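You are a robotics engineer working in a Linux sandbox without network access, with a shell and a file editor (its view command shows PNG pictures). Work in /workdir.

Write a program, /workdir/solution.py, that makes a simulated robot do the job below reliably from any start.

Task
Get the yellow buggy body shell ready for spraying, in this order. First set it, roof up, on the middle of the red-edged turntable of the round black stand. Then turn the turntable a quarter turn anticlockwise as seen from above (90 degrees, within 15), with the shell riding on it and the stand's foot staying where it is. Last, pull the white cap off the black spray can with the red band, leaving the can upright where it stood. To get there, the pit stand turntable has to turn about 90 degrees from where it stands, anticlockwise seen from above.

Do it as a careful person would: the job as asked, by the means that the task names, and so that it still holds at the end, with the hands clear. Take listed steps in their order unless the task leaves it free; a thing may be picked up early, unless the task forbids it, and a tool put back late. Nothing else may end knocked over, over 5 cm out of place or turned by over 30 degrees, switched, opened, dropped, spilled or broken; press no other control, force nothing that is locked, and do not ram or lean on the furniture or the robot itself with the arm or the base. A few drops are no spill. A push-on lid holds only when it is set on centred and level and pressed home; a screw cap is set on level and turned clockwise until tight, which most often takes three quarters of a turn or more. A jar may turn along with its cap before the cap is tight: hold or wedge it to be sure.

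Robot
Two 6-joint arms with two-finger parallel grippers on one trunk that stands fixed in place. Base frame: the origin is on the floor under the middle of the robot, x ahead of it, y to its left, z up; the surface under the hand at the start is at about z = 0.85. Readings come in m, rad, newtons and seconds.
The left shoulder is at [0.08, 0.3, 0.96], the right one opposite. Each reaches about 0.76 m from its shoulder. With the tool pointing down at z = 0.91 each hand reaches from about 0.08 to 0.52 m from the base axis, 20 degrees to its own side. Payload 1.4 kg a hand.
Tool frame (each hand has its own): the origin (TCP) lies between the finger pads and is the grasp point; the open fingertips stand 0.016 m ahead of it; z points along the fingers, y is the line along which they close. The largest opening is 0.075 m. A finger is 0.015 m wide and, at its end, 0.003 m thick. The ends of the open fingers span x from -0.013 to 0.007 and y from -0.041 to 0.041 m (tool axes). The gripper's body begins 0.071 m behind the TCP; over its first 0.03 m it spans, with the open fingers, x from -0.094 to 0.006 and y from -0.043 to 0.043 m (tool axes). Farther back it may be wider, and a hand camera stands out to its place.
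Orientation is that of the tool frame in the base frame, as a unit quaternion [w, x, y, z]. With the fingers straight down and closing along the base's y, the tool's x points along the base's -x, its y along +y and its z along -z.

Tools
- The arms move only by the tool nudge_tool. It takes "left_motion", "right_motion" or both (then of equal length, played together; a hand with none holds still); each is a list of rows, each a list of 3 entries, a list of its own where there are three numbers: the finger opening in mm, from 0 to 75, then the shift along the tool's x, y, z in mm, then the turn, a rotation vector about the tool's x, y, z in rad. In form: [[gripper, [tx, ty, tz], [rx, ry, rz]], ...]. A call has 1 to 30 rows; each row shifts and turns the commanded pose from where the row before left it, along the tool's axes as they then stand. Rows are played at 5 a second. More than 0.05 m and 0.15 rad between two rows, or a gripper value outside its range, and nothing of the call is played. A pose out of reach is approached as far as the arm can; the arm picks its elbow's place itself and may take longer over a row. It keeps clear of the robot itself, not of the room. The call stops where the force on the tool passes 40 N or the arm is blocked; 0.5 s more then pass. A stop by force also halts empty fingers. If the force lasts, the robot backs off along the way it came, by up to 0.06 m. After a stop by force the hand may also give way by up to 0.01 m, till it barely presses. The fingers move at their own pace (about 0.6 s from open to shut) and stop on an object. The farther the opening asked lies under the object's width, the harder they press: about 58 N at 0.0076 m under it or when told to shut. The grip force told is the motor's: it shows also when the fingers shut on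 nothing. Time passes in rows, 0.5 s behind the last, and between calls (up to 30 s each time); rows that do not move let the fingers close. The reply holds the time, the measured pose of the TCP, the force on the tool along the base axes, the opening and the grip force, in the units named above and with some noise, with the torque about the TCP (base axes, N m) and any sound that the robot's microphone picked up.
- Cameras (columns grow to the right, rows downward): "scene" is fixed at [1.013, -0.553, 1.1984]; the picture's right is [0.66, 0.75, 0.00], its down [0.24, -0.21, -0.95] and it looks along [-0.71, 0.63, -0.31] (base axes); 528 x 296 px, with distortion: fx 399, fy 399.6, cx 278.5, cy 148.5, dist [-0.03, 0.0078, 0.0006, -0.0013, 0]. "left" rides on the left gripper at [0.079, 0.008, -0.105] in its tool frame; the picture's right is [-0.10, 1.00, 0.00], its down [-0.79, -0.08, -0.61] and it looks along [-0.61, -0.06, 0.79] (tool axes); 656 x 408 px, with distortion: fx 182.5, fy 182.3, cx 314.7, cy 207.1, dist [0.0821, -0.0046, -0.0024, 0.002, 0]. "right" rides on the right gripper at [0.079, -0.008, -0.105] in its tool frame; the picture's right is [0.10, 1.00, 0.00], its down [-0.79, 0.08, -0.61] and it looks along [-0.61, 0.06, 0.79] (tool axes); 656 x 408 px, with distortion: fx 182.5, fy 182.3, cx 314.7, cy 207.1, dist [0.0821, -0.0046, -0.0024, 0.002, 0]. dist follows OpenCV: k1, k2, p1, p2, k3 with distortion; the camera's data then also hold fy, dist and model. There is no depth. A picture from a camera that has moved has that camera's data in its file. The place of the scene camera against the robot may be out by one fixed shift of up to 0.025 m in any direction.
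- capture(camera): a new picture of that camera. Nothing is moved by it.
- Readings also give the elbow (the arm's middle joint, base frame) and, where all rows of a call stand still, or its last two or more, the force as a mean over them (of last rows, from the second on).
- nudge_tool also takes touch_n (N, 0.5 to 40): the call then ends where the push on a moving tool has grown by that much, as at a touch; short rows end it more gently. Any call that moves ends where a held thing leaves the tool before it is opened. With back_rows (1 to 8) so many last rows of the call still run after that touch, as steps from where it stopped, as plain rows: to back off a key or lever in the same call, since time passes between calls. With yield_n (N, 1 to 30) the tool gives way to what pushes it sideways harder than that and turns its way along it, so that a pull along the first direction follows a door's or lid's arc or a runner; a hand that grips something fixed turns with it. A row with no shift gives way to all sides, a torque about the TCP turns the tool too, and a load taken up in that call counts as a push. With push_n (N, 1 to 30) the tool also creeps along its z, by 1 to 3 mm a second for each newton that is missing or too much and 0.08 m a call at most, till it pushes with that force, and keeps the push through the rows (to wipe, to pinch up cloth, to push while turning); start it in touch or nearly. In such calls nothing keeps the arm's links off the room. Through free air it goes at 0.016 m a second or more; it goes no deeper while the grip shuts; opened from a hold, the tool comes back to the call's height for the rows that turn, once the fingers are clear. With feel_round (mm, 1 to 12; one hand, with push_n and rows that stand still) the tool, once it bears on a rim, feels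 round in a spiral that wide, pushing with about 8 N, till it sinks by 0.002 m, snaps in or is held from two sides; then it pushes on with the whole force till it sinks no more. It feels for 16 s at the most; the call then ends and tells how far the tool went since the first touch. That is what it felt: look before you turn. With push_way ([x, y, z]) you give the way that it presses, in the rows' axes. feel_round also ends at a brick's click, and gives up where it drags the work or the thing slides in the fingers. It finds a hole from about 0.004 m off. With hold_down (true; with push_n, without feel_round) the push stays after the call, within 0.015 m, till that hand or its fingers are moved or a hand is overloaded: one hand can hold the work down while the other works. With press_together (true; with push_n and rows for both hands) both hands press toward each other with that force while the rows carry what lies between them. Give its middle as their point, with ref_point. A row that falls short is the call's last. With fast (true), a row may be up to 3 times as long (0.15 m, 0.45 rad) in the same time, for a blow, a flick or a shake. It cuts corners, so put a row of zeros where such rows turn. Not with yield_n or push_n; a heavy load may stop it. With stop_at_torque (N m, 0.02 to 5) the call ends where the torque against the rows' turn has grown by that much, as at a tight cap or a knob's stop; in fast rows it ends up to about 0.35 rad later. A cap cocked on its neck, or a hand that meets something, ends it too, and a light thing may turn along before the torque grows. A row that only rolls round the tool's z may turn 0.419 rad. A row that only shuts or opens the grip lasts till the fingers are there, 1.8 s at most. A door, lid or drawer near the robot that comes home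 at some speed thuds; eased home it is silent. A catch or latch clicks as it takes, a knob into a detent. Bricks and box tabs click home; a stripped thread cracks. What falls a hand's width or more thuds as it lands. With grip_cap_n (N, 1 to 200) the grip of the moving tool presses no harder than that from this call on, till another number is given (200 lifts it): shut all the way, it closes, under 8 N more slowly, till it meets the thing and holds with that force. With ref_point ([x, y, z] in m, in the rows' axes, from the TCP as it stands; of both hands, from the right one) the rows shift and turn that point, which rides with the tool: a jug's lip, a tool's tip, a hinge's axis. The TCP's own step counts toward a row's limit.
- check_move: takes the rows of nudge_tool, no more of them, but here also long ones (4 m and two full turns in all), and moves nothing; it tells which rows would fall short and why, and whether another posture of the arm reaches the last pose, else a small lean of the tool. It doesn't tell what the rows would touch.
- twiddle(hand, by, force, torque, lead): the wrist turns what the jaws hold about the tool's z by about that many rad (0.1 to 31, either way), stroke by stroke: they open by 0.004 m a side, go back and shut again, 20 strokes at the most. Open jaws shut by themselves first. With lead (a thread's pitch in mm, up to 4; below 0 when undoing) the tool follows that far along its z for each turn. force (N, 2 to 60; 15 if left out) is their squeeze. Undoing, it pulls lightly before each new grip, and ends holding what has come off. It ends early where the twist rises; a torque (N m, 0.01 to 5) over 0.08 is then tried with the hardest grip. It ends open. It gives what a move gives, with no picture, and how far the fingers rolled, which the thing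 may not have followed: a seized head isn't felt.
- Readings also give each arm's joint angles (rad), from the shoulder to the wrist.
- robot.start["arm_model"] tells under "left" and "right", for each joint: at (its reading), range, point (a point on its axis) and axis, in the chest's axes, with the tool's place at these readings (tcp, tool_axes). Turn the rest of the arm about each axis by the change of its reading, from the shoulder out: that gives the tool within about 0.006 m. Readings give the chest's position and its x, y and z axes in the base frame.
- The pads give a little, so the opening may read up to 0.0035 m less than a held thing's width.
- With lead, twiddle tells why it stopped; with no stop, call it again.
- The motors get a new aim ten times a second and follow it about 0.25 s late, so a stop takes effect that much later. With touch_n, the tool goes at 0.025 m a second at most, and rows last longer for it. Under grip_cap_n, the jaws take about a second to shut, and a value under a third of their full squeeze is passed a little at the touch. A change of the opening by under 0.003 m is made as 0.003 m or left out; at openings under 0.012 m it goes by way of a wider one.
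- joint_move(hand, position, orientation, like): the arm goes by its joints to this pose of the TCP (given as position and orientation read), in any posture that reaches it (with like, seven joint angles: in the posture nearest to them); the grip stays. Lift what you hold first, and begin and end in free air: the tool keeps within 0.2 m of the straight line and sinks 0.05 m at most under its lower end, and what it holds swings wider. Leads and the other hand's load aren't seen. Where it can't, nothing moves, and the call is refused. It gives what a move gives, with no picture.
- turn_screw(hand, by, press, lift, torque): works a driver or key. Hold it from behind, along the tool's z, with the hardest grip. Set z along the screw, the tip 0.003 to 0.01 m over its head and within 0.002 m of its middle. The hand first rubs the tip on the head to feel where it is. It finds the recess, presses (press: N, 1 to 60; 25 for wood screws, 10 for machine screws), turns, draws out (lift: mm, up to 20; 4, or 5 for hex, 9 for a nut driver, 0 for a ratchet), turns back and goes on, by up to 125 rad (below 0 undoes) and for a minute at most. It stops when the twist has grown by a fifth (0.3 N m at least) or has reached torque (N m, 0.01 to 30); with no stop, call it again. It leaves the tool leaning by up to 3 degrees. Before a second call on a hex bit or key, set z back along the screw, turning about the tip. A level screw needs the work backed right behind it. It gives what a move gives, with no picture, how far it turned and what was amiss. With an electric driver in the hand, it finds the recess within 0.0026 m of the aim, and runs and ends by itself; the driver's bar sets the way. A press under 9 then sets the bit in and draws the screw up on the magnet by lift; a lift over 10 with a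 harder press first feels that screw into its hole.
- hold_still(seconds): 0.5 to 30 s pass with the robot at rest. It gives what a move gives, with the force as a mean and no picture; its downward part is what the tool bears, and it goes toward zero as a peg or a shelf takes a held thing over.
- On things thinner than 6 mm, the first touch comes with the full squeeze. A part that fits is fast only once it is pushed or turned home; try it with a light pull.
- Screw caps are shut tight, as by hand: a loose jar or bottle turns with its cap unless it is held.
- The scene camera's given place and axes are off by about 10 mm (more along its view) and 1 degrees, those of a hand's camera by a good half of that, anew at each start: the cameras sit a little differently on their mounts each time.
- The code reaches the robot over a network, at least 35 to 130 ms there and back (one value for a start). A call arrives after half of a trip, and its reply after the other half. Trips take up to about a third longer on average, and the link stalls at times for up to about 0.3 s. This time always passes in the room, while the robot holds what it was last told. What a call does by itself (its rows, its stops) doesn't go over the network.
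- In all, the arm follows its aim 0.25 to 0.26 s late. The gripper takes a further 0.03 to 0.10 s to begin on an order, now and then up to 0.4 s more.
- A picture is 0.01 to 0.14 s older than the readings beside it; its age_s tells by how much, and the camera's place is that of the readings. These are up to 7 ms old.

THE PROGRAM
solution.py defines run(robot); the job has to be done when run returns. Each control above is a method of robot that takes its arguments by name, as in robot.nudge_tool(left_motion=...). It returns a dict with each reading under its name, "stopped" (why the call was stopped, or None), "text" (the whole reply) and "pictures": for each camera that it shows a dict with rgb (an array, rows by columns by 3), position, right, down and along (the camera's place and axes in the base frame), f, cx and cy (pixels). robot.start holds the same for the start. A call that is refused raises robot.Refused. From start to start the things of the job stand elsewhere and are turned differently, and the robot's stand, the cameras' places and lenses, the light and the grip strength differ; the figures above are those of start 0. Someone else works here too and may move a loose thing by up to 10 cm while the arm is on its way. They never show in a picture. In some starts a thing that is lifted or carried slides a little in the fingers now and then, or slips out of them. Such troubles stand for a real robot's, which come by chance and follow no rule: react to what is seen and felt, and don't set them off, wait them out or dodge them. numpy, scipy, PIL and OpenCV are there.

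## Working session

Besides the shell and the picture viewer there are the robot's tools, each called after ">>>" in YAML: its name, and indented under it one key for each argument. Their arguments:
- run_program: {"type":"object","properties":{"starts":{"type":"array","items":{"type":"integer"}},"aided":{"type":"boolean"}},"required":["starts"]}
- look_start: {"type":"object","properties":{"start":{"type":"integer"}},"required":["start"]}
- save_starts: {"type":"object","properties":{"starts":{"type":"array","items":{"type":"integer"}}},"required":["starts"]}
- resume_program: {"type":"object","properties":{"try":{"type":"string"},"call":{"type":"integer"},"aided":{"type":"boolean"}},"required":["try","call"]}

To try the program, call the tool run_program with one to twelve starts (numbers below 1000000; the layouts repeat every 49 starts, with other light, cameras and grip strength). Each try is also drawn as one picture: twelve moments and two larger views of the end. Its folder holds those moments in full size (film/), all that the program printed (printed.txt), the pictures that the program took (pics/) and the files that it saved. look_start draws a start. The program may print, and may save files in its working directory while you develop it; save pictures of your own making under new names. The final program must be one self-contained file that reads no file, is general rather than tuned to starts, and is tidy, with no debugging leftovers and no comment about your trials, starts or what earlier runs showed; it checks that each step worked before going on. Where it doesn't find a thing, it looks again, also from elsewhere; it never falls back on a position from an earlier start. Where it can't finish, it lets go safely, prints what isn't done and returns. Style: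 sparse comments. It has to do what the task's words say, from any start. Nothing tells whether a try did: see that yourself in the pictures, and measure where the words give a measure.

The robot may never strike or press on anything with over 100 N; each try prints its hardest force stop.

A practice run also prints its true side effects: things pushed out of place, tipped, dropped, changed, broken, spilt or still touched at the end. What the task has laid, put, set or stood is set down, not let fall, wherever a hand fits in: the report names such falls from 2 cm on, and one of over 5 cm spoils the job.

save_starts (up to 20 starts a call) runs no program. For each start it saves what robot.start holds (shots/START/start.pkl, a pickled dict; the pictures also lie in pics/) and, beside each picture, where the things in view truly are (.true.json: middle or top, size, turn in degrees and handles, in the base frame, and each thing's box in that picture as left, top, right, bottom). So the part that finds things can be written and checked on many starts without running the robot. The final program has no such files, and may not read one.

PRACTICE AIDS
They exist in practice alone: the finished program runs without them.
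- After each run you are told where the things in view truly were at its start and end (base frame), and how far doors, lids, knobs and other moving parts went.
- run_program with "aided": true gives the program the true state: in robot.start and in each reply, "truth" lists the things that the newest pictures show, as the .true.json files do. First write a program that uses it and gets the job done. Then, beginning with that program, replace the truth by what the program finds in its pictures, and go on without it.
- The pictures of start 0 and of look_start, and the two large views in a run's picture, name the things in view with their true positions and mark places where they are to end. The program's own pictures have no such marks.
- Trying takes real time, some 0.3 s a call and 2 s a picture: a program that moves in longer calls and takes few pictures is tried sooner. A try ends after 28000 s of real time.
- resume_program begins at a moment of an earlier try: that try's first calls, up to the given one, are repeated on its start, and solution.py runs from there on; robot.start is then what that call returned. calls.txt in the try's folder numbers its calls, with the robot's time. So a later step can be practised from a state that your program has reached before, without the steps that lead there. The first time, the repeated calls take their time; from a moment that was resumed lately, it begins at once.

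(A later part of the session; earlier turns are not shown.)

>>> run_program:
  starts: [88,85]
  aided: true

```text
start 88: the program ran to its end; ended at 895 s after 448 calls; force stops 0; side effects: none; picture: runs/054_start88/film.png
truly, at the start (base frame, m): buggy body shell middle [0.411, -0.358, 0.872], turned -158.0 degrees; pit stand top top [0.52, -0.05, 0.902], turned -90.0 degrees; pit stand turntable middle [0.52, -0.05, 0.897], turned to -0.0 degrees (shut 0.0, open 360.0); red spray paint can middle [0.379, 0.168, 0.939], turned -100.0 degrees; lid middle [0.379, 0.168, 1.023], turned -100.0 degrees; kitchen scale middle [0.74, 0.24, 0.859], turned -90.0 degrees; pliers middle [0.638, 0.008, 0.858], turned -84.0 degrees; pit stand middle [0.52, -0.05, 0.871], turned -90.0 degrees; ribbed front wheel middle [0.69, -0.5, 0.877], turned 0.0 degrees; front suspension arm middle [0.688, -0.463, 0.875], turned to -0.1 degrees (shut -2.0, open 11.0); tie rod middle [0.705, -0.468, 0.877], slid to -0.0 (shut -0.007, open 0.007); steering bellcrank middle [0.715, -0.434, 0.872], turned to -0.0 degrees (shut -25.0, open 25.0); steering bellcrank middle [0.714, -0.414, 0.872], turned to -0.0 degrees (shut -25.0, open 25.0); ribbed front wheel middle [0.688, -0.352, 0.877], turned -3.0 degrees; servo horn middle [0.739, -0.435, 0.873], turned to -0.0 degrees (shut -30.0, open 30.0)
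truly, at the end (base frame, m): buggy body shell middle [0.415, -0.359, 0.872], turned -158.0 degrees; pit stand top top [0.52, -0.05, 0.902], turned -90.0 degrees; pit stand turntable middle [0.52, -0.05, 0.897], turned to -0.0 degrees (shut 0.0, open 360.0); red spray paint can middle [0.379, 0.168, 0.939], turned -100.0 degrees; lid middle [0.379, 0.168, 1.023], turned -100.0 degrees; front suspension arm middle [0.686, -0.386, 0.875], turned to -0.1 degrees (shut -2.0, open 11.0); ribbed front wheel middle [0.688, -0.352, 0.877], turned -3.0 degrees; wheel nut middle [0.688, -0.343, 0.878], turned -3.0 degrees; front suspension arm middle [0.688, -0.463, 0.875], turned to -0.1 degrees (shut -2.0, open 11.0); tie rod middle [0.702, -0.381, 0.877], slid to -0.0 (shut -0.007, open 0.007); steering knuckle middle [0.69, -0.49, 0.877], turned to -0.0 degrees (shut -25.0, open 25.0); ribbed front wheel middle [0.69, -0.5, 0.877], turned 0.0 degrees; steering bellcrank middle [0.714, -0.414, 0.872], turned to -0.0 degrees (shut -25.0, open 25.0); tie rod middle [0.705, -0.468, 0.877], slid to -0.0 (shut -0.007, open 0.007); steering bellcrank middle [0.715, -0.434, 0.872], turned to -0.0 degrees (shut -25.0, open 25.0); servo horn middle [0.739, -0.435, 0.873], turned to -0.0 degrees (shut -30.0, open 30.0)
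truly, parts that move: pit stand turntable turns from 0 (shut) to 360 (open) degrees: -0 at the start, -0 to -0 on the way, -0 at the end; front suspension arm turns from -2 (shut) to 11 (open) degrees: -0.1 at the start, -0.1 to -0.1 on the way, -0.1 at the end; tie rod slides from -7 (shut) to 7 (open) mm: -0 at the start, -0 to -0 on the way, -0 at the end; steering bellcrank turns from -25 (shut) to 25 (open) degrees: -0 at the start, -0 to -0 on the way, -0 at the end; steering bellcrank turns from -25 (shut) to 25 (open) degrees: -0 at the start, -0 to -0 on the way, -0 at the end; servo horn turns from -30 (shut) to 30 (open) degrees: -0 at the start, -0 to -0 on the way, -0 at the end; kitchen scale tare button slides from 0 (shut) to 2 (open) mm: -0 at the start, -0 to -0 on the way, -0 at the end; servo tester switch slides from 0 (shut) to 8 (open) mm: 0 at the start, 0 to 0 on the way, 0 at the end
(-12, 2, 0.85, 14) dz-3 45.5 . . -0.4 -0.7 -2.4 -0.7 t13 | dz-1 42.3 . . -28.7 DROP | dz-4 45.1 . . -13.6 DROP
(-12, 8, 0.85, 14) dz-4 45.5 -0.4 . . . -1.4 0.4 t2 | dz-4 45.1 . -4.2 . -23.1 DROP
(-24, 2, 0.85, 14) dz-0 43.0 . . . -19.9 DROP | dz-4 44.1 -0.4 -29.0 DROP | dz-3 43.4 . . . . . -0.4 t1
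(-2, 2, 0.85, 14) dz-4 44.4 . . . . -27.6 DROP | dz-4 44.4 -0.3 . . . . -29.1 DROP | dz-1 42.7 . . -28.4 DROP
(-12, 2, 0.5, 14) dz-2 45.5 -0.4 . -0.7 . -23.8 DROP | dz-3 45.1 . . . . . . t1
(-12, 2, 1.05, 14) dz-2 42.7 . . . . . -20.0 DROP | dz-3 42.0 . -10.9 DROP | dz-2 42.3 . -28.3 DROP
(-12, 2, 0.85, 8) dz-2 45.8 . . . -26.2 DROP | dz-4 45.5 . . -13.0 DROP | dz-3 45.8 . . . . -3.1 . t1
(-24, 8, 0.85, 14) dz-5 44.8 -1.1 . . . -1.4 . t5 | dz-6 44.1 -0.4 . -24.5 DROP | dz-6 44.1 -0.4 . . . -1.0 . t1

start 85: the program ran to its end; ended at 881 s after 457 calls; force stops 0; side effects: none; picture: runs/054_start85/film.png
truly, at the start (base frame, m): buggy body shell middle [0.479, -0.268, 0.872], turned -153.0 degrees; pit stand top top [0.57, -0.05, 0.902], turned -90.0 degrees; pit stand turntable middle [0.57, -0.05, 0.897], turned to -0.0 degrees (shut 0.0, open 360.0); red spray paint can middle [0.574, 0.246, 0.939], turned 116.0 degrees; lid middle [0.574, 0.246, 1.023], turned 116.0 degrees; pit stand middle [0.57, -0.05, 0.871], turned -90.0 degrees; kitchen scale middle [0.79, 0.24, 0.859], turned -90.0 degrees; pliers middle [0.688, 0.008, 0.858], turned -84.0 degrees; ribbed front wheel middle [0.74, -0.5, 0.877], turned 0.0 degrees; front suspension arm middle [0.738, -0.463, 0.875], turned to -0.1 degrees (shut -2.0, open 11.0); front suspension arm middle [0.736, -0.386, 0.875], turned to -0.1 degrees (shut -2.0, open 11.0); steering bellcrank middle [0.765, -0.434, 0.872], turned to -0.0 degrees (shut -25.0, open 25.0); ribbed front wheel middle [0.738, -0.352, 0.877], turned -3.0 degrees; steering bellcrank middle [0.764, -0.414, 0.872], turned to -0.0 degrees (shut -25.0, open 25.0)
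truly, at the end (base frame, m): buggy body shell middle [0.46, -0.269, 0.872], turned -64.0 degrees; pit stand top top [0.57, -0.05, 0.902], turned -90.0 degrees; pit stand turntable middle [0.57, -0.05, 0.897], turned to -0.0 degrees (shut 0.0, open 360.0); red spray paint can middle [0.574, 0.246, 0.939], turned 116.0 degrees; pit stand middle [0.57, -0.05, 0.871], turned -90.0 degrees; lid middle [0.574, 0.246, 1.023], turned 116.0 degrees; pliers middle [0.688, 0.008, 0.858], turned -84.0 degrees; servo tester switch middle [0.772, -0.161, 0.868], slid to 0.0 (shut 0.0, open 0.008); servo tester knob middle [0.789, -0.165, 0.872], turned to -0.0 degrees (shut -70.0, open 70.0); servo tester middle [0.79, -0.165, 0.86], turned -90.0 degrees; ribbed front wheel middle [0.738, -0.352, 0.877], turned -3.0 degrees; kitchen scale tare button middle [0.704, 0.185, 0.869], slid to -0.0 (shut 0.0, open 0.002); front suspension arm middle [0.736, -0.386, 0.875], turned to -0.1 degrees (shut -2.0, open 11.0)
truly, parts that move: pit stand turntable turns from 0 (shut) to 360 (open) degrees: -0 at the start, -0 to -0 on the way, -0 at the end; front suspension arm turns from -2 (shut) to 11 (open) degrees: -0.1 at the start, -0.1 to -0.1 on the way, -0.1 at the end; front suspension arm turns from -2 (shut) to 11 (open) degrees: -0.1 at the start, -0.1 to -0.1 on the way, -0.1 at the end; steering bellcrank turns from -25 (shut) to 25 (open) degrees: -0 at the start, -0 to -0 on the way, -0 at the end; steering bellcrank turns from -25 (shut) to 25 (open) degrees: -0 at the start, -0 to -0 on the way, -0 at the end; kitchen scale tare button slides from 0 (shut) to 2 (open) mm: -0 at the start, -0 to -0 on the way, -0 at the end; servo tester switch slides from 0 (shut) to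 8 (open) mm: 0 at the start, 0 to 0 on the way, 0 at the end; servo tester knob turns from -70 (shut) to 70 (open) degrees: -0 at the start, -0 to -0 on the way, -0 at the end
(-12, 2, 0.85, 14) dz-2 46.0 -0.3 . -1.5 . . -0.2 t1 | dz-3 45.5 . -1.0 -1.7 -0.3 . -1.5 t2 | dz-3 43.7 . -9.9 DROP
(-12, 8, 0.85, 14) dz-3 46.0 . . -1.5 -1.5 . -1.5 t0 | dz-4 46.0 . -0.3 -2.0 -1.9 -0.3 -26.0 DROP | dz-5 46.0 -2.3 -1.2 . -21.0 DROP
(-24, 2, 0.85, 14) dz-3 45.5 . . -3.7 -25.3 DROP | dz-3 44.2 . . . . -0.2 . t1 | dz-3 44.5 . . . -0.3 -18.2 DROP
(-12, 2, 0.5, 14) dz-2 46.0 1.3 -27.5 DROP | dz-3 45.7 . -0.5 -0.7 . -1.7 . t2 | dz-4 45.5 -1.0 . . . . . t0
(-12, 2, 1.05, 14) dz-3 43.0 . . . . . . t0 | dz-1 42.5 . . . -27.5 DROP | dz-5 44.7 . . -25.2 DROP
(-12, 2, 0.85, 8) dz-3 47.8 . . -17.1 DROP | dz-2 44.0 . . -8.5 DROP | dz-4 46.5 . . . -18.0 DROP
(-24, 8, 0.85, 14) dz-5 44.5 -0.3 -0.7 -0.3 -28.5 DROP | dz-6 45.2 . -1.5 . . -19.2 DROP | dz-6 45.0 . -1.0 -13.0 DROP
(-2, 2, 0.85, 14) dz-3 45.0 . . . -0.3 . -16.2 DROP | dz-4 45.5 -0.3 . -30.0 DROP
```

```bash
cd /workdir; ls; wc -l dev/{kin,cam,weave,edges,hand,body,things,arm,bench,plan,dbg,job}.py; cat mk.sh; ls runs | tail -5
```

```text
__pycache__
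crop.py
dev
mk.sh
mont.py
pics
runs
shots
solution.py
start0
v
   129 dev/kin.py
    56 dev/cam.py
    68 dev/weave.py
    40 dev/edges.py
    60 dev/hand.py
    34 dev/body.py
   461 dev/things.py
   187 dev/arm.py
   110 dev/bench.py
   333 dev/plan.py
    61 dev/dbg.py
   672 dev/job.py
  2211 total
#!/bin/bash
cd /workdir
{ printf 'import re\nfrom copy import copy\nfrom functools import cached_property, partial\nfrom itertools import product\nimport cv2\nfrom scipy.spatial.distance import cdist\nfrom scipy.ndimage import binary_fill_holes, gaussian_filter1d\nfrom scipy.spatial import cKDTree\n'; for f in kin cam weave edges hand body things arm bench plan dbg "$@"; do cat dev/$f.py; printf '\n\n'; done; } > solution.py
python3 -m py_compile solution.py
051_start49
052_start49
053_start49
054_start85
054_start88
```

```bash
cd /workdir; cat dev/job.py
```

```text
COAST, CABIN_WIDTH = np.radians(4), 0.044
SHELL_GRIP, DRAG_GRIP, CAN_GRIP, CAP_GRIP, CAN_WEIGHT = 14, 9, 40, 25, 3.0
LOOKOUTS = [(0.3, 0.25), (0.42, 0.0), (0.42, 0.55), (0.3, -0.3), (0.47, 0.85)]


class Job:
    def __init__(self, robot):
        latest = dict(robot.start)
        self.robot, self.bench = robot, Bench()
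        self.left, self.right = Arm(robot, "left", latest), Arm(robot, "right", latest)
        self.left.other, self.right.other = self.right, self.left
        self.things = self.bench.things
        self.agreeing = [self.right]
        self.loads = {}
        self.unturned = self.seat = self.can_home = None
        self.cap_off = False

    # Moving and looking

    def check(self, stopped):
        if stopped:
            raise Failed(f"a move was stopped: {stopped}")

    def travel(self, arm, goal):
        load = self.loads.get(arm.side)
        for _ in range(3):
            self.check(arm.go(*route(self.bench, arm, goal, load and load[:2]), step=0.03, turn=0.12))
            if apart(arm.command, arm.reading())[0] > 0.025:
                arm.command = arm.reading()
            if apart(arm.pose(), goal)[0] < 0.03:
                return
        raise Failed(f"the {arm.side} hand does not get to its place")

    def arrive(self, arm, T, **options):
        if arm.settle(T, **options) > 0.01:
            raise Failed(f"the {arm.side} hand does not get to its place")

    def lookout(self, arm, reach, inward):
        """A pose above everything on the bench, from which the hand's camera looks over it."""
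        heading = inward * -np.sign(arm.kin.base[1])
        return aim(arm.kin.base * [1, 1, 0] + reach * rotz(heading)[:, 0] + UP * (TABLE + 0.26), 0.65, heading)

    def park(self, arm):
        self.travel(arm, self.lookout(arm, 0.27, -0.2))

    def look(self, arm, calibrate=False):
        sight = arm.look(calibrate)
        self.bench.note(sight, keep=arm in self.agreeing)
        say('look', arm.side, 'lev', sight.levelled, f'area {arm.dbg[0]:.3f}', arm.dbg[1], 'miss', (arm.dbg_miss * [1000, 57.3, 57.3, 57.3]).round(1), 'dq', np.degrees(np.delete(arm.offsets, 2)).round(1), (arm.shift * 1000).round(1))
        return sight

    def on_stand(self):
        return "shell" in self.things and self.things["shell"][2, 3] > TABLE + PAD_Z - 0.005 and not self.leans()

    def leans(self):
        return self.things["shell"][2, 2] < 0.999

    def spot(self, sight, name):
        """Finds a thing in a picture and notes its pose."""
        T = {"shell": self.spot_shell, "stand": self.spot_stand, "can": partial(find_can, capped=not self.cap_off)}[name](sight)
        dbg_spot(self, name, T)
        if T is not None:
            self.things[name] = T if name == "shell" else lying([*T[:2, 3], yaw(T)], TABLE)
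            self.bench.eyes[name] = sight.pose[:3, 3]
        return T is not None

    def spot_shell(self, sight):
        """The shell on the mat, on the turntable or leaning on it, whichever fits the picture best."""
        best, known, P = (0, None), self.things.get("shell"), self.things.get("stand")
        for z, likely in zip([TABLE + PAD_Z, TABLE][::1 if self.on_stand() else -1], (0.1, 0)):
            if best[0] < 1.55 and (z == TABLE or P is not None):
                score, S = find_shell(sight, z)
                if S is not None and (z == TABLE or across(S, P) < 0.13) and score + likely > best[0]:
                    best = (score + likely, lying([*S[:2, 3], yaw(S)], z))
        if best[0] < 1.55 and P is not None:
            score, S = find_leaning_shell(sight, P)
            say('  leaning', round(score, 2), round(best[0], 2))
            if S is not None and score > best[0] + 0.1:
                return S
        if best[1] is None and known is not None:
            return self.follow_shell(sight, 0.45)
        return best[1]

    def follow_shell(self, sight, least):
        """The shell's pose if the picture shows it about where it is thought to be, or else None."""
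        S = self.things["shell"]
        F, share = track_shell(sight, S, sigma=LOOSE_FIT) if self.leans() else track_shell(sight, S)
        say('follow share', round(share, 2), 'shift', (1000 * (inv(S) @ F)[:3, 3]).round(1), np.degrees(yaw(inv(S) @ F)).round(1))
        if share < least or across(F, S) > 0.015 or abs(yaw(inv(S) @ F)) > 0.15:
            return None
        return F if self.leans() else lying([*F[:2, 3], yaw(F)], S[2, 3])

    def spot_stand(self, sight):
        P, S = self.things.get("stand"), self.things.get("shell")
        F = self.follow_stand(sight) if P is not None and S is not None and across(S, P) < 0.13 else None
        if F is None:
            F = find_stand(sight)
        # The turntable looks the same after half a turn.
        return F if F is None or P is None or np.cos(yaw(F) - yaw(P)) > 0 else F @ frame(rotz(np.pi))

    def follow_stand(self, sight):
        """The stand's pose from what the shell leaves bare of it."""
        S, P, riding = self.things["shell"], self.things["stand"], self.on_stand()
        turn = yaw(S) - self.seat if riding and self.seat is not None else yaw(P)
        sight = copy(sight)
        sight.cover(HULL + WING, S)
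        guesses = [lying([*T[:2, 3], turn], TABLE) for T in [P] + [S @ frame(p=[-BALANCE, 0, 0])] * int(riding)]
        F, counts = max((fit_stand(sight, T, (8, 6, 4, 3)) for T in guesses), key=lambda fit: fit[1][:, 0].sum())
        if counts[1, 0] < 6 and not riding:
            return None
        P = lying([*F[:2, 3], turn], TABLE) if counts[1, 0] >= 6 else guesses[0]
        F, match, area = fit_plate(sight, P)
        more = yaw(inv(P) @ F)
        say('counts', counts.tolist(), 'dyaw', np.degrees(more).round(1), 'match', round(match, 2), round(area))
        if match > 0.75 and area > 40:
            P = P @ frame(rotz(more if abs(more) > 0.1 else more / 2))
        self.seat = yaw(S) - yaw(P) if riding else None
        return P

    def search(self, name):
        """Looks over the bench from one high place after another until the thing is seen."""
        for place, arm in product(LOOKOUTS, [self.right, self.left][::-1 if name == "can" else 1]):
            self.travel(arm, self.lookout(arm, *place))
            found = self.spot(self.look(arm, calibrate=True), name)
            if place != LOOKOUTS[0]:
                self.park(arm)
            if found:
                return
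        raise Failed(f"the {name} was not found")

    def locate(self, arm, name, heading=None, tilt=0.7, beside=(), busy=(), **coming):
        """Measures a thing from near by, with those beside it in view; gives the picture that did it."""
        tried = []
        for _ in range(8):
            if name not in self.things or len(tried) == 3:
                self.search(name)
                tried = []
            before = self.things[name]
            views = vantages(self.bench.changed(**coming), arm, (name, *beside), heading, tilt, busy)
            views = views or vantages(self.bench, arm, [name], heading, tilt, busy)
            views = [V for V in views if all(apart(V, U)[0] > 0.07 for U in tried)]
            if not views:
                break
            self.travel(arm, views[0])
            sight = self.look(arm, calibrate=True)
            if not self.spot(sight, name) or not sight.levelled:
                tried.append(views[0])
            elif across(before, self.things[name]) < 0.04 and sight.shows(sight.project(outline(name, self.things[name])[:, :3])).mean() > 0.9:
                return sight
        raise Failed(f"the {name} could not be measured")

    def align_left(self, name, *args, **options):
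        """Measures a thing with the left hand, and makes that hand's places agree with the right one's there."""
        arm, T = self.left, self.things[name]
        sight = self.locate(arm, name, *args, **options)
        shift = (T - self.things[name])[:3, 3]
        if np.linalg.norm(shift) > 0.04:
            raise Failed(f"the {name} is no longer where it was seen")
        arm.shift += shift
        sight.pose, self.things[name], self.agreeing = shifted(sight.pose, shift), T, [self.right, arm]
        self.bench.note(sight)

    def look_round(self, arm, name, plan):
        """Gives the first plan that comes up while the hand looks at the mat round a thing from one side after another."""
        found, outward = plan(), arm.outward(self.things[name][:3, 3])
        for side in (0, -0.7, 0.7):
            if found is None:
                for V in vantages(self.bench, arm, [name], outward + side, 0.3)[:1]:
                    self.travel(arm, raised(V, 0.04) if arm.room(raised(V, 0.04)) > 0.05 else V)
                    self.look(arm)
                    found = plan()
        return found

    def rise(self, arm):
        """Lifts the hand from its start. Where the bench reaches behind it, the can may stand there, so it swings outward first."""
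        side, shoulder, T = np.sign(arm.kin.base[1]), frame(p=arm.kin.base), raised(arm.pose(), 0.03)
        self.bench.note(arm.first_sight, keep=False)
        path = [T]
        if T[0, 3] - MAT_X[arm.first_sight.bare.any(1)].min(initial=1) > 0.08 and not self.bench.doubt:
            swung = [shoulder @ frame(rotz(side * a)) @ inv(shoulder) @ T for a in np.arange(0.05, 0.21 - side * arm.outward(T[:3, 3]), 0.025)]
            path = [U for U in swung if self.bench.gap(arm.balls(U, OPEN)) > 0.02] or path
        self.check(arm.go(*path, step=0.015))
        self.check(arm.go(*leg(arm, path[-1], self.lookout(arm, 0.25, -side * arm.outward(path[-1][:3, 3]))), step=0.03, turn=0.12))

    def survey(self):
        for arm in (self.left, self.right):
            if arm.pose()[2, 3] < TABLE + 0.2:
                self.rise(arm)
        for arm, names in ((self.left, ["can"]), (self.right, ["can", "stand", "shell"])):
            self.travel(arm, self.lookout(arm, *LOOKOUTS[0]))
            sight = self.look(arm, calibrate=True)
            for name in names:
                self.spot(sight, name)
        self.park(self.left)
        for name in names:
            if name not in self.things:
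                self.search(name)

    # The shell

    def can_is_near(self):
        return across(self.things["can"], self.things["stand"]) < 0.21

    def measure_stand(self):
        near = self.can_is_near()
        sight = self.locate(self.right, "stand", beside=["can"] * int(near))
        if not self.spot(sight, "can") and near:
            self.locate(self.right, "can", tilt=0.9)
        if self.unturned is None or across(self.unturned, self.things["stand"]) > 0.02:
            self.unturned = self.things["stand"]

    def measure_load(self, arm):
        """Measures the shell and, if it lies on the turntable, the stand in what the shell leaves bare of it."""
        sight = self.locate(arm, "shell", beside=["stand"] * int(self.on_stand()))
        if not self.on_stand():
            return False
        self.spot(sight, "stand")
        self.spot(sight, "can")
        say('OFFSET', (1000 * (inv(self.things["shell"]) @ self.things["stand"])[:2, 3]).round(1))
        dbg_offset(self)
        return True

    def off_middle(self):
        return across(self.things["shell"] @ frame(p=[-0.007, 0, 0]), self.things["stand"])

    def set_shell(self):
        bench, right, left = self.bench, self.right, self.left
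        for _ in range(7):
            expected = self.on_stand()
            if not expected:
                self.measure_stand()
            if self.measure_load(right) and self.off_middle() < 0.011:
                return
            if expected and not self.on_stand():
                continue
            plan = plan_shell(bench, right, left)
            if plan is None:
                dbg_dump(self)
                free = self.look_round(right, "shell", lambda: plan_shell(bench.changed(can=None), right, left))
                if free is None:
                    break
                plan = free if free[1] else plan_shell(bench, right, left)
                if plan is None:
                    H, D = free[0]
                    self.clear_can(D, QUARTER, right.balls(D @ H, OPEN))
                    continue
            carry, drag = plan
            say('plan', carry and (np.degrees([tilt_of(carry[0]), yaw(carry[1])]).round()), drag and 'drag')
            if carry:
                self.carry_shell(*carry)
            else:
                self.drag_shell(drag)
        raise Failed("the shell could not be set on the middle of the turntable")

    def pinch_shell(self, G, force, deeper):
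        """Comes down on the cabin and shuts the hand."""
        arm, S = self.right, self.things["shell"]
        over = lambda G, height: shifted(G, height * S[:3, 2])
        self.travel(arm, over(G, HOVER))
        F = self.follow_shell(self.look(arm), 0.4)
        dbg_spot(self, 'shell', F)
        if F is None:
            raise Failed("the shell is no longer where it was seen")
        self.things["shell"], self.seat, G = F, None, F @ inv(S) @ G
        arm.settle(over(G, HOVER * 0.8), within=0.002, tries=2)
        self.check(arm.push_on(over(G, 0.006), step=0.008))
        self.arrive(arm, G)
        # The cabin narrows toward its roof, where the fingers slide off.
        for depth in (deeper, deeper + 0.005):
            if depth > deeper:
                arm.fingers(70)
            arm.settle(over(G, -depth), within=0.001, tries=2)
            width = arm.fingers(0, rest=6, grip_cap_n=force)
            st(arm, f'pinched dz {1000 * (arm.pose() - G)[2, 3]:.1f}')
            if width > CABIN_WIDTH - 0.003:
                break
        if not 0.03 < width < 0.06:
            raise Failed("the fingers missed the cabin")
        H = inv(self.things["shell"]) @ arm.pose()
        askew = np.clip(wrap(2 * heading_of(H)) / 2, -ALIGNING, ALIGNING)
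        self.things["shell"] = self.things["shell"] @ lying([*H[:2, 3], askew], 0) @ frame(p=[-H[0, 3], 0, 0])
        self.loads["right"] = ("shell", inv(arm.pose()) @ self.things["shell"], None)

    def release_shell(self):
        arm = self.right
        S = arm.pose() @ self.loads.pop("right")[1]
        self.things["shell"] = lying([*S[:2, 3], yaw(S)], TABLE + PAD_Z * (S[2, 3] > TABLE + PAD_Z / 2))
        arm.fingers(75)
        self.check(arm.push_on(arm.reaching(raised(arm.pose(), HOVER)), step=0.01))

    def drag_shell(self, path):
        arm = self.right
        self.pinch_shell(path[0], DRAG_GRIP, 0.008)
        rise = min(arm.pose()[2, 3] - path[0][2, 3], 0)
        stopped = arm.push_on(*(raised(T, rise - 0.002) for T in path), step=0.008, turn=0.05)
        if not stopped:
            arm.settle(raised(path[-1], rise), within=0.003, tries=2)
        st(arm, 'dragged')
        self.release_shell()

    def carry_shell(self, H, D):
        arm, G = self.right, self.things["shell"] @ H
        name, other = ("shell", "stand") if self.on_stand() else ("stand", "shell")
        # A shell that slips while half over the turntable falls on its roof, unless it comes lengthwise.
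< truncated lines 305-357 >
...eld, home)
        return D @ inv(held)

    # The turntable

    def turn_left(self):
        return QUARTER - wrap(yaw(self.things["stand"]) - yaw(self.unturned))

    def turn_plate(self):
        bench, right, left = self.bench, self.right, self.left
        for _ in range(6):
            rest = self.turn_left()
            say('REST', np.degrees(rest).round(1))
            if np.radians(-11) < rest < np.radians(8):
                return
            angle = rest - np.sign(rest) * COAST
            plan = lambda arm: plan_push(bench, arm, self.things["stand"], self.things["shell"], angle)
            free = bench.things_gap(sweep(self.things["shell"], self.things["stand"], angle), shell=None, stand=None) > 0.001
            (cost, path), (other_cost, _) = plan(right), plan(left)
            say('costs', cost, other_cost, free)
            if not free or min(cost, other_cost) == np.inf:
                dbg_dump(self)
                self.clear_can(self.things["shell"], angle)
            elif cost < other_cost + 12:
                self.push_plate(right, path)
            else:
                self.park(right)
                self.align_left("shell", beside=["stand"])
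                self.push_plate(left, plan(left)[1])
                self.park(left)
            if not self.measure_load(right):
                raise Failed("the shell came off the turntable")
        if abs(self.turn_left()) > np.radians(12):
            raise Failed(f"the turntable is {np.degrees(self.turn_left()):.0f} degrees short of its quarter turn")

    def push_plate(self, arm, path):
        if path is None:
            raise Failed(f"the {arm.side} hand finds no way to turn the turntable")
        say('push', arm.side, np.degrees([tilt_of(path[0])] + [heading_of(T) for T in path]).round())
        self.travel(arm, raised(path[0], HOVER + 0.01) if arm.room(raised(path[0], HOVER + 0.01)) > 0 else raised(path[0], HOVER))
        self.look(arm)
        arm.fingers(0, grip_cap_n=200)
        arm.settle(raised(path[0], 0.03), within=0.002, tries=2)
        self.check(arm.push_on(raised(path[0], 0.004), step=0.008))
        arm.settle(path[0], tries=2)
        for T in path[1:-1]:
            self.check(arm.push_on(T, step=0.004, turn=0.06))
            arm.settle(T, tries=1)
            dbg_push(self, arm, T)
        S, P = self.things["shell"], self.things["stand"]
        turn = frame(rotz(wrap(np.arctan2(*(path[-2] - P)[1::-1, 3]) - np.arctan2(*(path[1] - P)[1::-1, 3]))))
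        self.things["shell"], self.things["stand"] = P @ turn @ inv(P) @ S, P @ turn
        self.check(arm.push_on(path[-1], step=0.005))
        arm.settle(path[-1], within=0.003, tries=1)
        self.check(arm.push_on(raised(path[-1], HOVER), step=0.01))
        self.travel(arm, raised(backed(path[-1], 0.07), 0.05))
        arm.fingers(75)

    # The can

    def face_can(self, arm, H):
        """Brings the open hand before the can, to where it sees it between its fingers; gives the hold's pose."""
        C = self.things["can"]
        self.travel(arm, backed(C @ H, STANDOFF))
        for _ in range(3):
            arm.settle(backed(C @ H, STANDOFF), within=0.002, tries=2)
            F = track_can(self.look(arm), C, not self.cap_off)
            if F is None or across(F, self.things["can"]) > 0.025:
                raise Failed("the can is no longer where it was seen")
            before, C = C, frame(p=apply(F, UP * H[2, 3]) * [1, 1, 0] + UP * TABLE)
            dbg_spot(self, 'can', C)
            say('track', (1000 * (C - before)[:2, 3]).round(1), 'lean', np.degrees(F[:2, 2]).round(1))
            if across(C, before) < 0.004:
                break
        return C @ H

    def take(self, arm, G, force):
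        arm.settle(backed(G, 0.05), within=0.002, tries=2)
        for distance in (0.03, 0.012, 0):
            self.check(arm.push_on(backed(G, distance), step=0.006))
        self.arrive(arm, G, tries=2)
        width = arm.fingers(0, rest=4, grip_cap_n=force)
        st(arm, 'took')
        if not 0.058 < width < 0.071:
            raise Failed("the fingers missed the can")

    def take_can(self, H):
        arm = self.left
        G = self.face_can(arm, H)
        self.take(arm, G, CAN_GRIP)
        arm.shift[:2] += (self.things["can"] @ H - G)[:2, 3]
        self.loads["left"] = ("can", inv(arm.pose()) @ self.things["can"], None)

    def move_can(self, M):
        """Lifts the held can a little and stands it at M."""
        arm, G = self.left, self.left.pose()
        goal = shifted(G, (M - self.things["can"])[:3, 3])
        self.check(arm.send([arm.kin.bearing(arm.as_read(raised(G, 0.012)), UP * CAN_WEIGHT)], step=0.006))
        arm.settle(raised(G, 0.012), within=0.003, tries=3)
        st(arm, 'can up')
        dbg_can(self)
        self.check(arm.push_on(raised(goal, 0.012), step=0.006))
        arm.settle(raised(goal, 0.008), within=0.002, tries=2)
        st(arm, 'can over')
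        dbg_can(self)
        self.things["can"] = M
        self.check(arm.go(goal, step=0.004))
        arm.settle(raised(goal, -0.001), tries=2)
        st(arm, 'can down')
        dbg_can(self)

    def withdraw(self, arm):
        """Opens the hand and draws it straight back from the can."""
        self.loads.pop(arm.side, None)
        G = arm.pose()
        arm.fingers(75)
        # The fingers are only a little wider than the can, and the soft joints stray as they change their way.
        for distance in (0.003, 0.007, 0.012, 0.018, 0.025, 0.035, 0.05, STANDOFF):
            self.check(arm.push_on(backed(G, distance), step=0.008))
            say('  back', distance, (1000 * (inv(G) @ arm.pose())[:3, 3]).round(1))
        dbg_can(self)

    def locate_can_left(self):
        self.align_left("can", self.left.outward(self.things["can"][:3, 3]) - 0.9, 0.9)

    def shift_can(self, *wishes):
        """Stands the can at the nearest free place that meets a wish, the first one if it can be met."""
        bench, arm, C = self.bench, self.left, self.things["can"]
        self.park(self.right)
        self.locate_can_left()
        places = lambda: (M for meets in wishes for M in can_shifts(bench, C) if meets(M) and can_holds(bench, arm, C, M))
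        M = self.look_round(arm, "can", lambda: next(places(), None))
        if M is None:
            dbg_dump(self)
            raise Failed("the can is in the way or out of reach, and there is no other place for it")
        say('SHIFT', (M - C)[:2, 3])
        self.carry_can(M)
        self.park(arm)
        self.locate(self.right, "can", tilt=0.9)

    def carry_can(self, M):
        arm, C = self.left, self.things["can"]
        holds = can_holds(self.bench, arm, C, M)
        if not holds:
            raise Failed("the left hand cannot take the can")
        self.take_can(min(holds, key=lambda t: abs(wrap(heading_of(t[1]) - arm.outward(C[:3, 3]) + 0.6)) - 20 * t[0] + 0.5 * self.bench.whim())[1])
        if self.can_home is None:
            self.can_home = C
        self.move_can(M)
        self.withdraw(arm)

    def clear_can(self, D, angle, *more):
        """Stands the can out of the way of the shell at D, as it turns by this angle, and of the hand that turns it."""
        bench = self.bench
        needed = turning_room(bench.changed(can=None), self.right, self.left, D, angle)
        gap = lambda M: bench.things_gap(np.vstack([needed, *more]), can=M, shell=None, stand=None)
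        if needed is None or gap(self.things["can"]) > 0.015:
            raise Failed("the hands find no way to turn the turntable")
        self.locate(self.right, "can", tilt=0.9)
        self.shift_can(lambda M: gap(M) > 0.025, lambda M: gap(M) > 0.016)

    def pull_cap(self):
        bench, left, right = self.bench, self.left, self.right
        if self.cap_off:
            return
        self.locate(right, "can", right.outward(self.things["can"][:3, 3]) + 0.3, 0.9)
        plan = lambda C, *steepest: plan_uncap(bench, left, right, C, self.things["can"] if self.can_home is None else self.can_home, *steepest)
        if plan(self.things["can"]) is None:
            self.shift_can(lambda M: plan(M, 1.3), lambda M: plan(M, 1.4), plan)
        holds = plan(self.things["can"])
        if holds is None:
            dbg_dump(self)
            raise Failed("the hands cannot both reach the can")
        self.locate_can_left()
        say('holds', np.degrees([heading_of(holds[0]), heading_of(holds[1]), tilt_of(holds[1])]).round())
        H = self.face_can(right, holds[1])
        self.take_can(holds[0])
        self.take(right, H, CAP_GRIP)
        H = right.pose()
        self.pop_cap()
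        self.loads["right"] = ("cap", inv(H) @ frame(p=[*H[:2, 3], TABLE + CAP_Z[0]]), None)
        self.check(right.go(raised(H, 0.05), backed(raised(H, 0.05), STANDOFF), step=0.012))
        st(right, 'cap up')
        self.put_cap()
        self.park(right)
        if self.can_home is not None:
            self.move_can(self.can_home)
        self.withdraw(left)

    def pop_cap(self):
        """The left hand bears the can down while the right one pulls the cap and rocks it."""
        left, right = self.left, self.right
        L, R, rest = left.reading(), right.reading(), left.command
        axis = rotz(heading_of(R))[:, 0]
        stopped = None
        for rock in (0, 0.08, -0.08, 0.14, -0.14, 0.2, -0.2, 0.27, -0.27):
            # A command that leads the hand by much more than 0.05 m at a light load counts as a blocked arm.
            if stopped or not rock:
                press = left.bearing(L, -13 * UP, 0.05 if stopped else 0.085)
                stopped = left.send([press], step=0.01, turn=0.04, rest=2)
                st(left, 'press')
            B = right.bearing(R, 5 * UP, 0.048)
            stopped = stopped or right.send([frame(rot(axis * rock) @ B[:3, :3], B[:3, 3])], step=0.01, turn=0.04, rest=2)
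            st(right, f'pull {rock} {"pop" in right.latest["text"]}')
            self.cap_off = bool(right.reading()[2, 3] - R[2, 3] > 0.015 + left.reading()[2, 3] - L[2, 3] and right.opening() > 0.05)
            if self.cap_off or right.opening() < 0.05:
                break
        if not self.cap_off:
            right.send([R], step=0.01)
        left.send([rest], step=0.01)
        dbg_can(self)
        if not self.cap_off:
            raise Failed("the cap did not come off")

    def put_cap(self):
        """Sets the cap down rim first; where the hand has to lean less than it did, the cap swings level in a light grip."""
        arm = self.right
        H = inv(self.loads["right"][1])
        C, G = self.things["can"], self.left.pose()
        places = [C] if self.can_home is None else spaced(C, self.can_home, 0.03, 1) + [C]
        busy = [self.left.balls(backed(shifted(G, (M - C)[:3, 3]), d), OPEN) for M in places for d in (0, STANDOFF)]
        T = plan_cap_place(self.bench, arm, H[2, 3], np.vstack(busy + [outline("can", M) for M in places]))
        ahead = rotz(heading_of(T))[:, 0]
        rim = T[:3, 3] + CAN_RADIUS * ahead - UP * H[2, 3]
        arc = [frame(T[:3, :3], rim + rot(a * np.cross(UP, ahead)) @ (T[:3, 3] - rim)) for a in np.linspace(tilt_of(H) - tilt_of(T), 0, 4)]
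        self.travel(arm, raised(arc[0], 0.035))
        self.look(arm)
        dbg_can(self)
        arm.settle(raised(arc[0], 0.015), within=0.003, tries=2)
        self.check(arm.push_on(raised(arc[0], 0.002), step=0.005))
        arm.fingers(0, grip_cap_n=4)
        arm.push_on(*arc[1:], step=0.003)
        arm.settle(raised(T, -0.002), tries=2)
        st(arm, 'cap down')
        dbg_can(self)
        self.loads.pop("right")
        self.things["cap"] = raised(frame(p=T[:3, 3]), -H[2, 3])
        arm.fingers(75)
        self.check(arm.push_on(raised(arm.pose(), 0.06), step=0.01))
        dbg_can(self)

    def restore_can(self):
        """Sees that the can stands upright where it stood, and stands it there if it does not."""
        for _ in range(3):
            self.park(self.left)
            self.locate(self.right, "can", tilt=0.9)
            if self.can_home is None or across(self.things["can"], self.can_home) < 0.02:
                return
            self.park(self.right)
            self.locate_can_left()
            self.carry_can(self.can_home)
        raise Failed("the can is not back at its place")

    # The whole

    def review(self):
        if not self.measure_load(self.right) or self.off_middle() > 0.02 or abs(self.turn_left()) > np.radians(14):
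            self.set_shell()
            self.turn_plate()

    def let_go(self):
        """Sets down what the hands hold and draws them back."""
        for arm in (self.right, self.left):
            name, held, home = self.loads.get(arm.side, (None,) * 3)
            holding = name is not None and arm.fingers(0, rest=4) > 0.025
            if name == "cap" and holding:
                self.put_cap()
            elif name == "shell":
                if holding and home is not None:
                    self.travel(arm, raised(home, 0.025))
                    arm.settle(raised(home, 0.007), tries=3)
                    arm.settle(home, tries=2)
                self.release_shell()
            elif name == "can":
                C = arm.pose() @ held
                self.things["can"] = frame(p=[*C[:2, 3], TABLE])
                if holding:
                    arm.go(raised(arm.pose(), TABLE - C[2, 3]), step=0.004)
                self.withdraw(arm)
            elif "can" in self.things and across(arm.pose(), self.things["can"]) < 0.05:
                self.withdraw(arm)
            else:
                self.loads.pop(arm.side, None)
                arm.fingers(75)

    def attempt(self, step, tries=6):
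        for failures in range(tries):
            self.bench.doubt = min(failures, 1)
            try:
                return step()
            except Failed as trouble:
                say('TROUBLE', trouble)
                print('TROUBLE', trouble)
                dbg_dump(self)
                self.let_go()
                if failures == tries - 1:
                    raise


def run(robot):
    job = Job(robot)
    steps = [("the bench is not surveyed", job.survey), ("the shell is not set on the turntable", job.set_shell),
             ("the turntable is not turned", job.turn_plate), ("the cap is not off the can", job.pull_cap),
             ("the can is not seen upright at its place", job.restore_can), ("the shell is not seen in place at the end", job.review)]
    try:
        while steps:
            say('=====', steps[0][0], job.right.latest['time_s'])
            job.attempt(steps[0][1])
            steps.pop(0)
    except (Failed, robot.Refused) as trouble:
        print(f"Not finished ({trouble}): " + "; ".join(text for text, _ in steps))
    for arm in (job.left, job.right):
        try:
            job.park(arm)
        except (Failed, robot.Refused) as trouble:
            print(f"The {arm.side} hand is not drawn back: {trouble}")
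```

```bash
cd /workdir; sed -n 298,362p dev/job.py; cat dev/probe14.py
```

```text
        st(arm, 'dragged')
        self.release_shell()

    def carry_shell(self, H, D):
        arm, G = self.right, self.things["shell"] @ H
        name, other = ("shell", "stand") if self.on_stand() else ("stand", "shell")
        # A shell that slips while half over the turntable falls on its roof, unless it comes lengthwise.
        over = raised(D, CARRY_HEIGHT)
        beside = run_up(self.bench, arm, H, over) if self.things["shell"][2, 3] == TABLE else None
        busy = [arm.balls(T, OPEN) for T in (G, raised(G, 0.07), D @ H, raised(D @ H, 0.07), (over if beside is None else beside) @ H)]
        self.align_left(name, heading_of(D @ H) - QUARTER, beside=[other], busy=busy, shell=raised(D, 0.015))
        self.pinch_shell(G, SHELL_GRIP, 0.002)
        G, held = arm.pose(), self.loads["right"][1]
        self.loads["right"] = ("shell", held, G)
        top = raised(G, TABLE + PAD_Z + CARRY_HEIGHT - apply(self.things["shell"], SHELL_RIM)[:, 2].min())
        inward = -rotz(arm.outward(G[:3, 3]))[:, 0]
        top = next((T for T in (shifted(top, d * inward) for d in (0, 0.015, 0.03, 0.05)) if arm.room(T) > 0.02), raised(G, HOVER))
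        self.check(arm.push_on(raised(G, 0.02), top, step=0.012))
        self.travel(arm, arm.reaching((over if beside is None else beside) @ inv(held)))
        dbg_drop(self, arm.pose(), arm.reaching(over @ inv(held)))
        self.check(arm.push_on(arm.reaching(over @ inv(held))))
        self.look(arm)
        G = self.line_up(D)
        if arm.settle(arm.reaching(raised(G, 0.007)), within=0.001) > 0.005:
            self.park(self.left)
            self.arrive(arm, arm.reaching(raised(G, 0.007)))
        say('above', (1000 * (arm.pose() - G)[:3, 3]).round(1))
        G = arm.reaching(raised(G, -0.002))
        self.check(arm.push_on(G, step=0.003))
        self.arrive(arm, G, within=0.002, tries=1)
        say('down2', (1000 * (arm.pose() - G)[:3, 3]).round(1))
        self.release_shell()
        self.park(self.left)

    def line_up(self, D):
        """Brings the held shell over its place D while the left hand watches from the side; gives the pose that sets it down."""
        arm, P = self.right, self.things["stand"]
        _, held, home = self.loads["right"]
        for _ in range(3):
            arm.settle(arm.reaching(raised(D @ inv(held), 0.015)), tries=2)
            sight, S = self.look(self.left), arm.pose() @ held
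            sight.cover(hand_parts(arm.opening()), arm.pose())
            F, share = track_shell(sight, S, sigma=(0.01, 0.01, 0.003, 0.05, 0.05, 0.05))
            sight.cover(HULL + WING, F)
            Q, counts = fit_stand(sight, P)
            dbg_watch(self, S, F, Q, share, counts)
            if arm.opening() < 0.025 or share < 0.35:
                raise Failed("the shell is not seen in the hand")
            if counts[:, 0].sum() < max(10, 0.4 * counts[:, 1].sum()):
                raise Failed("the stand is no longer where it was seen")
            # A place across the line of sight is surer than one along it. Glare can mislead the fit, so the tail's end has to agree.
            axes = rotz(np.arctan2(*(S - sight.pose)[1::-1, 3]))
            miss = (F - S - Q + P)[:3, 3] @ axes
            miss[1] = np.median([0, miss[1], miss[1] + tail_offset(sight, F, axes[:, 1])])
            say('  miss', (miss * 1000).round(1))
            miss *= abs(miss) > [0.016, 0.004, np.inf]
            if not miss.any():
                break
            held = held @ frame(p=axes @ miss @ D[:3, :3])
            self.loads["right"] = ("shell", held, home)
        return D @ inv(held)

    # The turntable

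    def turn_left(self):
TRIALS = [(-12, 2, .85, 14), (-12, 8, .85, 14), (-24, 2, .85, 14), (-2, 2, .85, 14), (-12, 2, .5, 14), (-12, 2, 1.05, 14), (-12, 2, .85, 8), (-24, 8, .85, 14)] * 3
def run(robot):
    job = Job(robot); arm = job.right; job.attempt(job.survey); job.measure_load(arm)
    home = job.things['shell']; end = np.pi * (np.cos(yaw(home)) < 0); res = {}
    for x, deep, tilt, force in TRIALS:
        try:
            S = job.things['shell']; H = frame(p=[x / 1000, 0, 0.0425]) @ aim(np.zeros(3), tilt, end)
            if arm.room(raised(S @ H, HOVER)) < 0: res.setdefault((x, deep, tilt, force), []).append('reach'); continue
            job.pinch_shell(S @ H, force, deep / 1000)
            G, held = arm.pose(), job.loads['right'][1]; dz = (G - S @ H)[2, 3]; ops = [arm.opening()]
            stopped = arm.push_on(raised(G, 0.022), step=0.012); ops.append(arm.opening())
            for turn in (0, 2.0, 0, 2.0, 0):
                if not stopped:
                    stopped = arm.go(raised(home @ frame(rotz(turn)) @ inv(held), 0.025), step=0.03, turn=0.12); ops.append(arm.opening())
            _note_truth(robot.capture(camera='scene'))
            res.setdefault((x, deep, tilt, force), []).append(f"dz{1000 * dz:.0f} {1000 * ops[0]:.1f} " + ' '.join(f'{1000 * (b - a):.1f}' if abs(b - a) > 2e-4 else '.' for a, b in zip(ops, ops[1:])) + (' DROP' if stopped else f" t{_tr('shell')[2]}"))
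            if not stopped: arm.settle(raised(home @ inv(held), 0.001), tries=3)
            job.release_shell()
            if stopped: job.measure_load(arm)
        except Failed as e:
            say('TROUBLE', e); job.let_go()
            try: job.measure_load(arm)
            except Failed: break
    for k, v in res.items(): print(k, ' | '.join(v))
```

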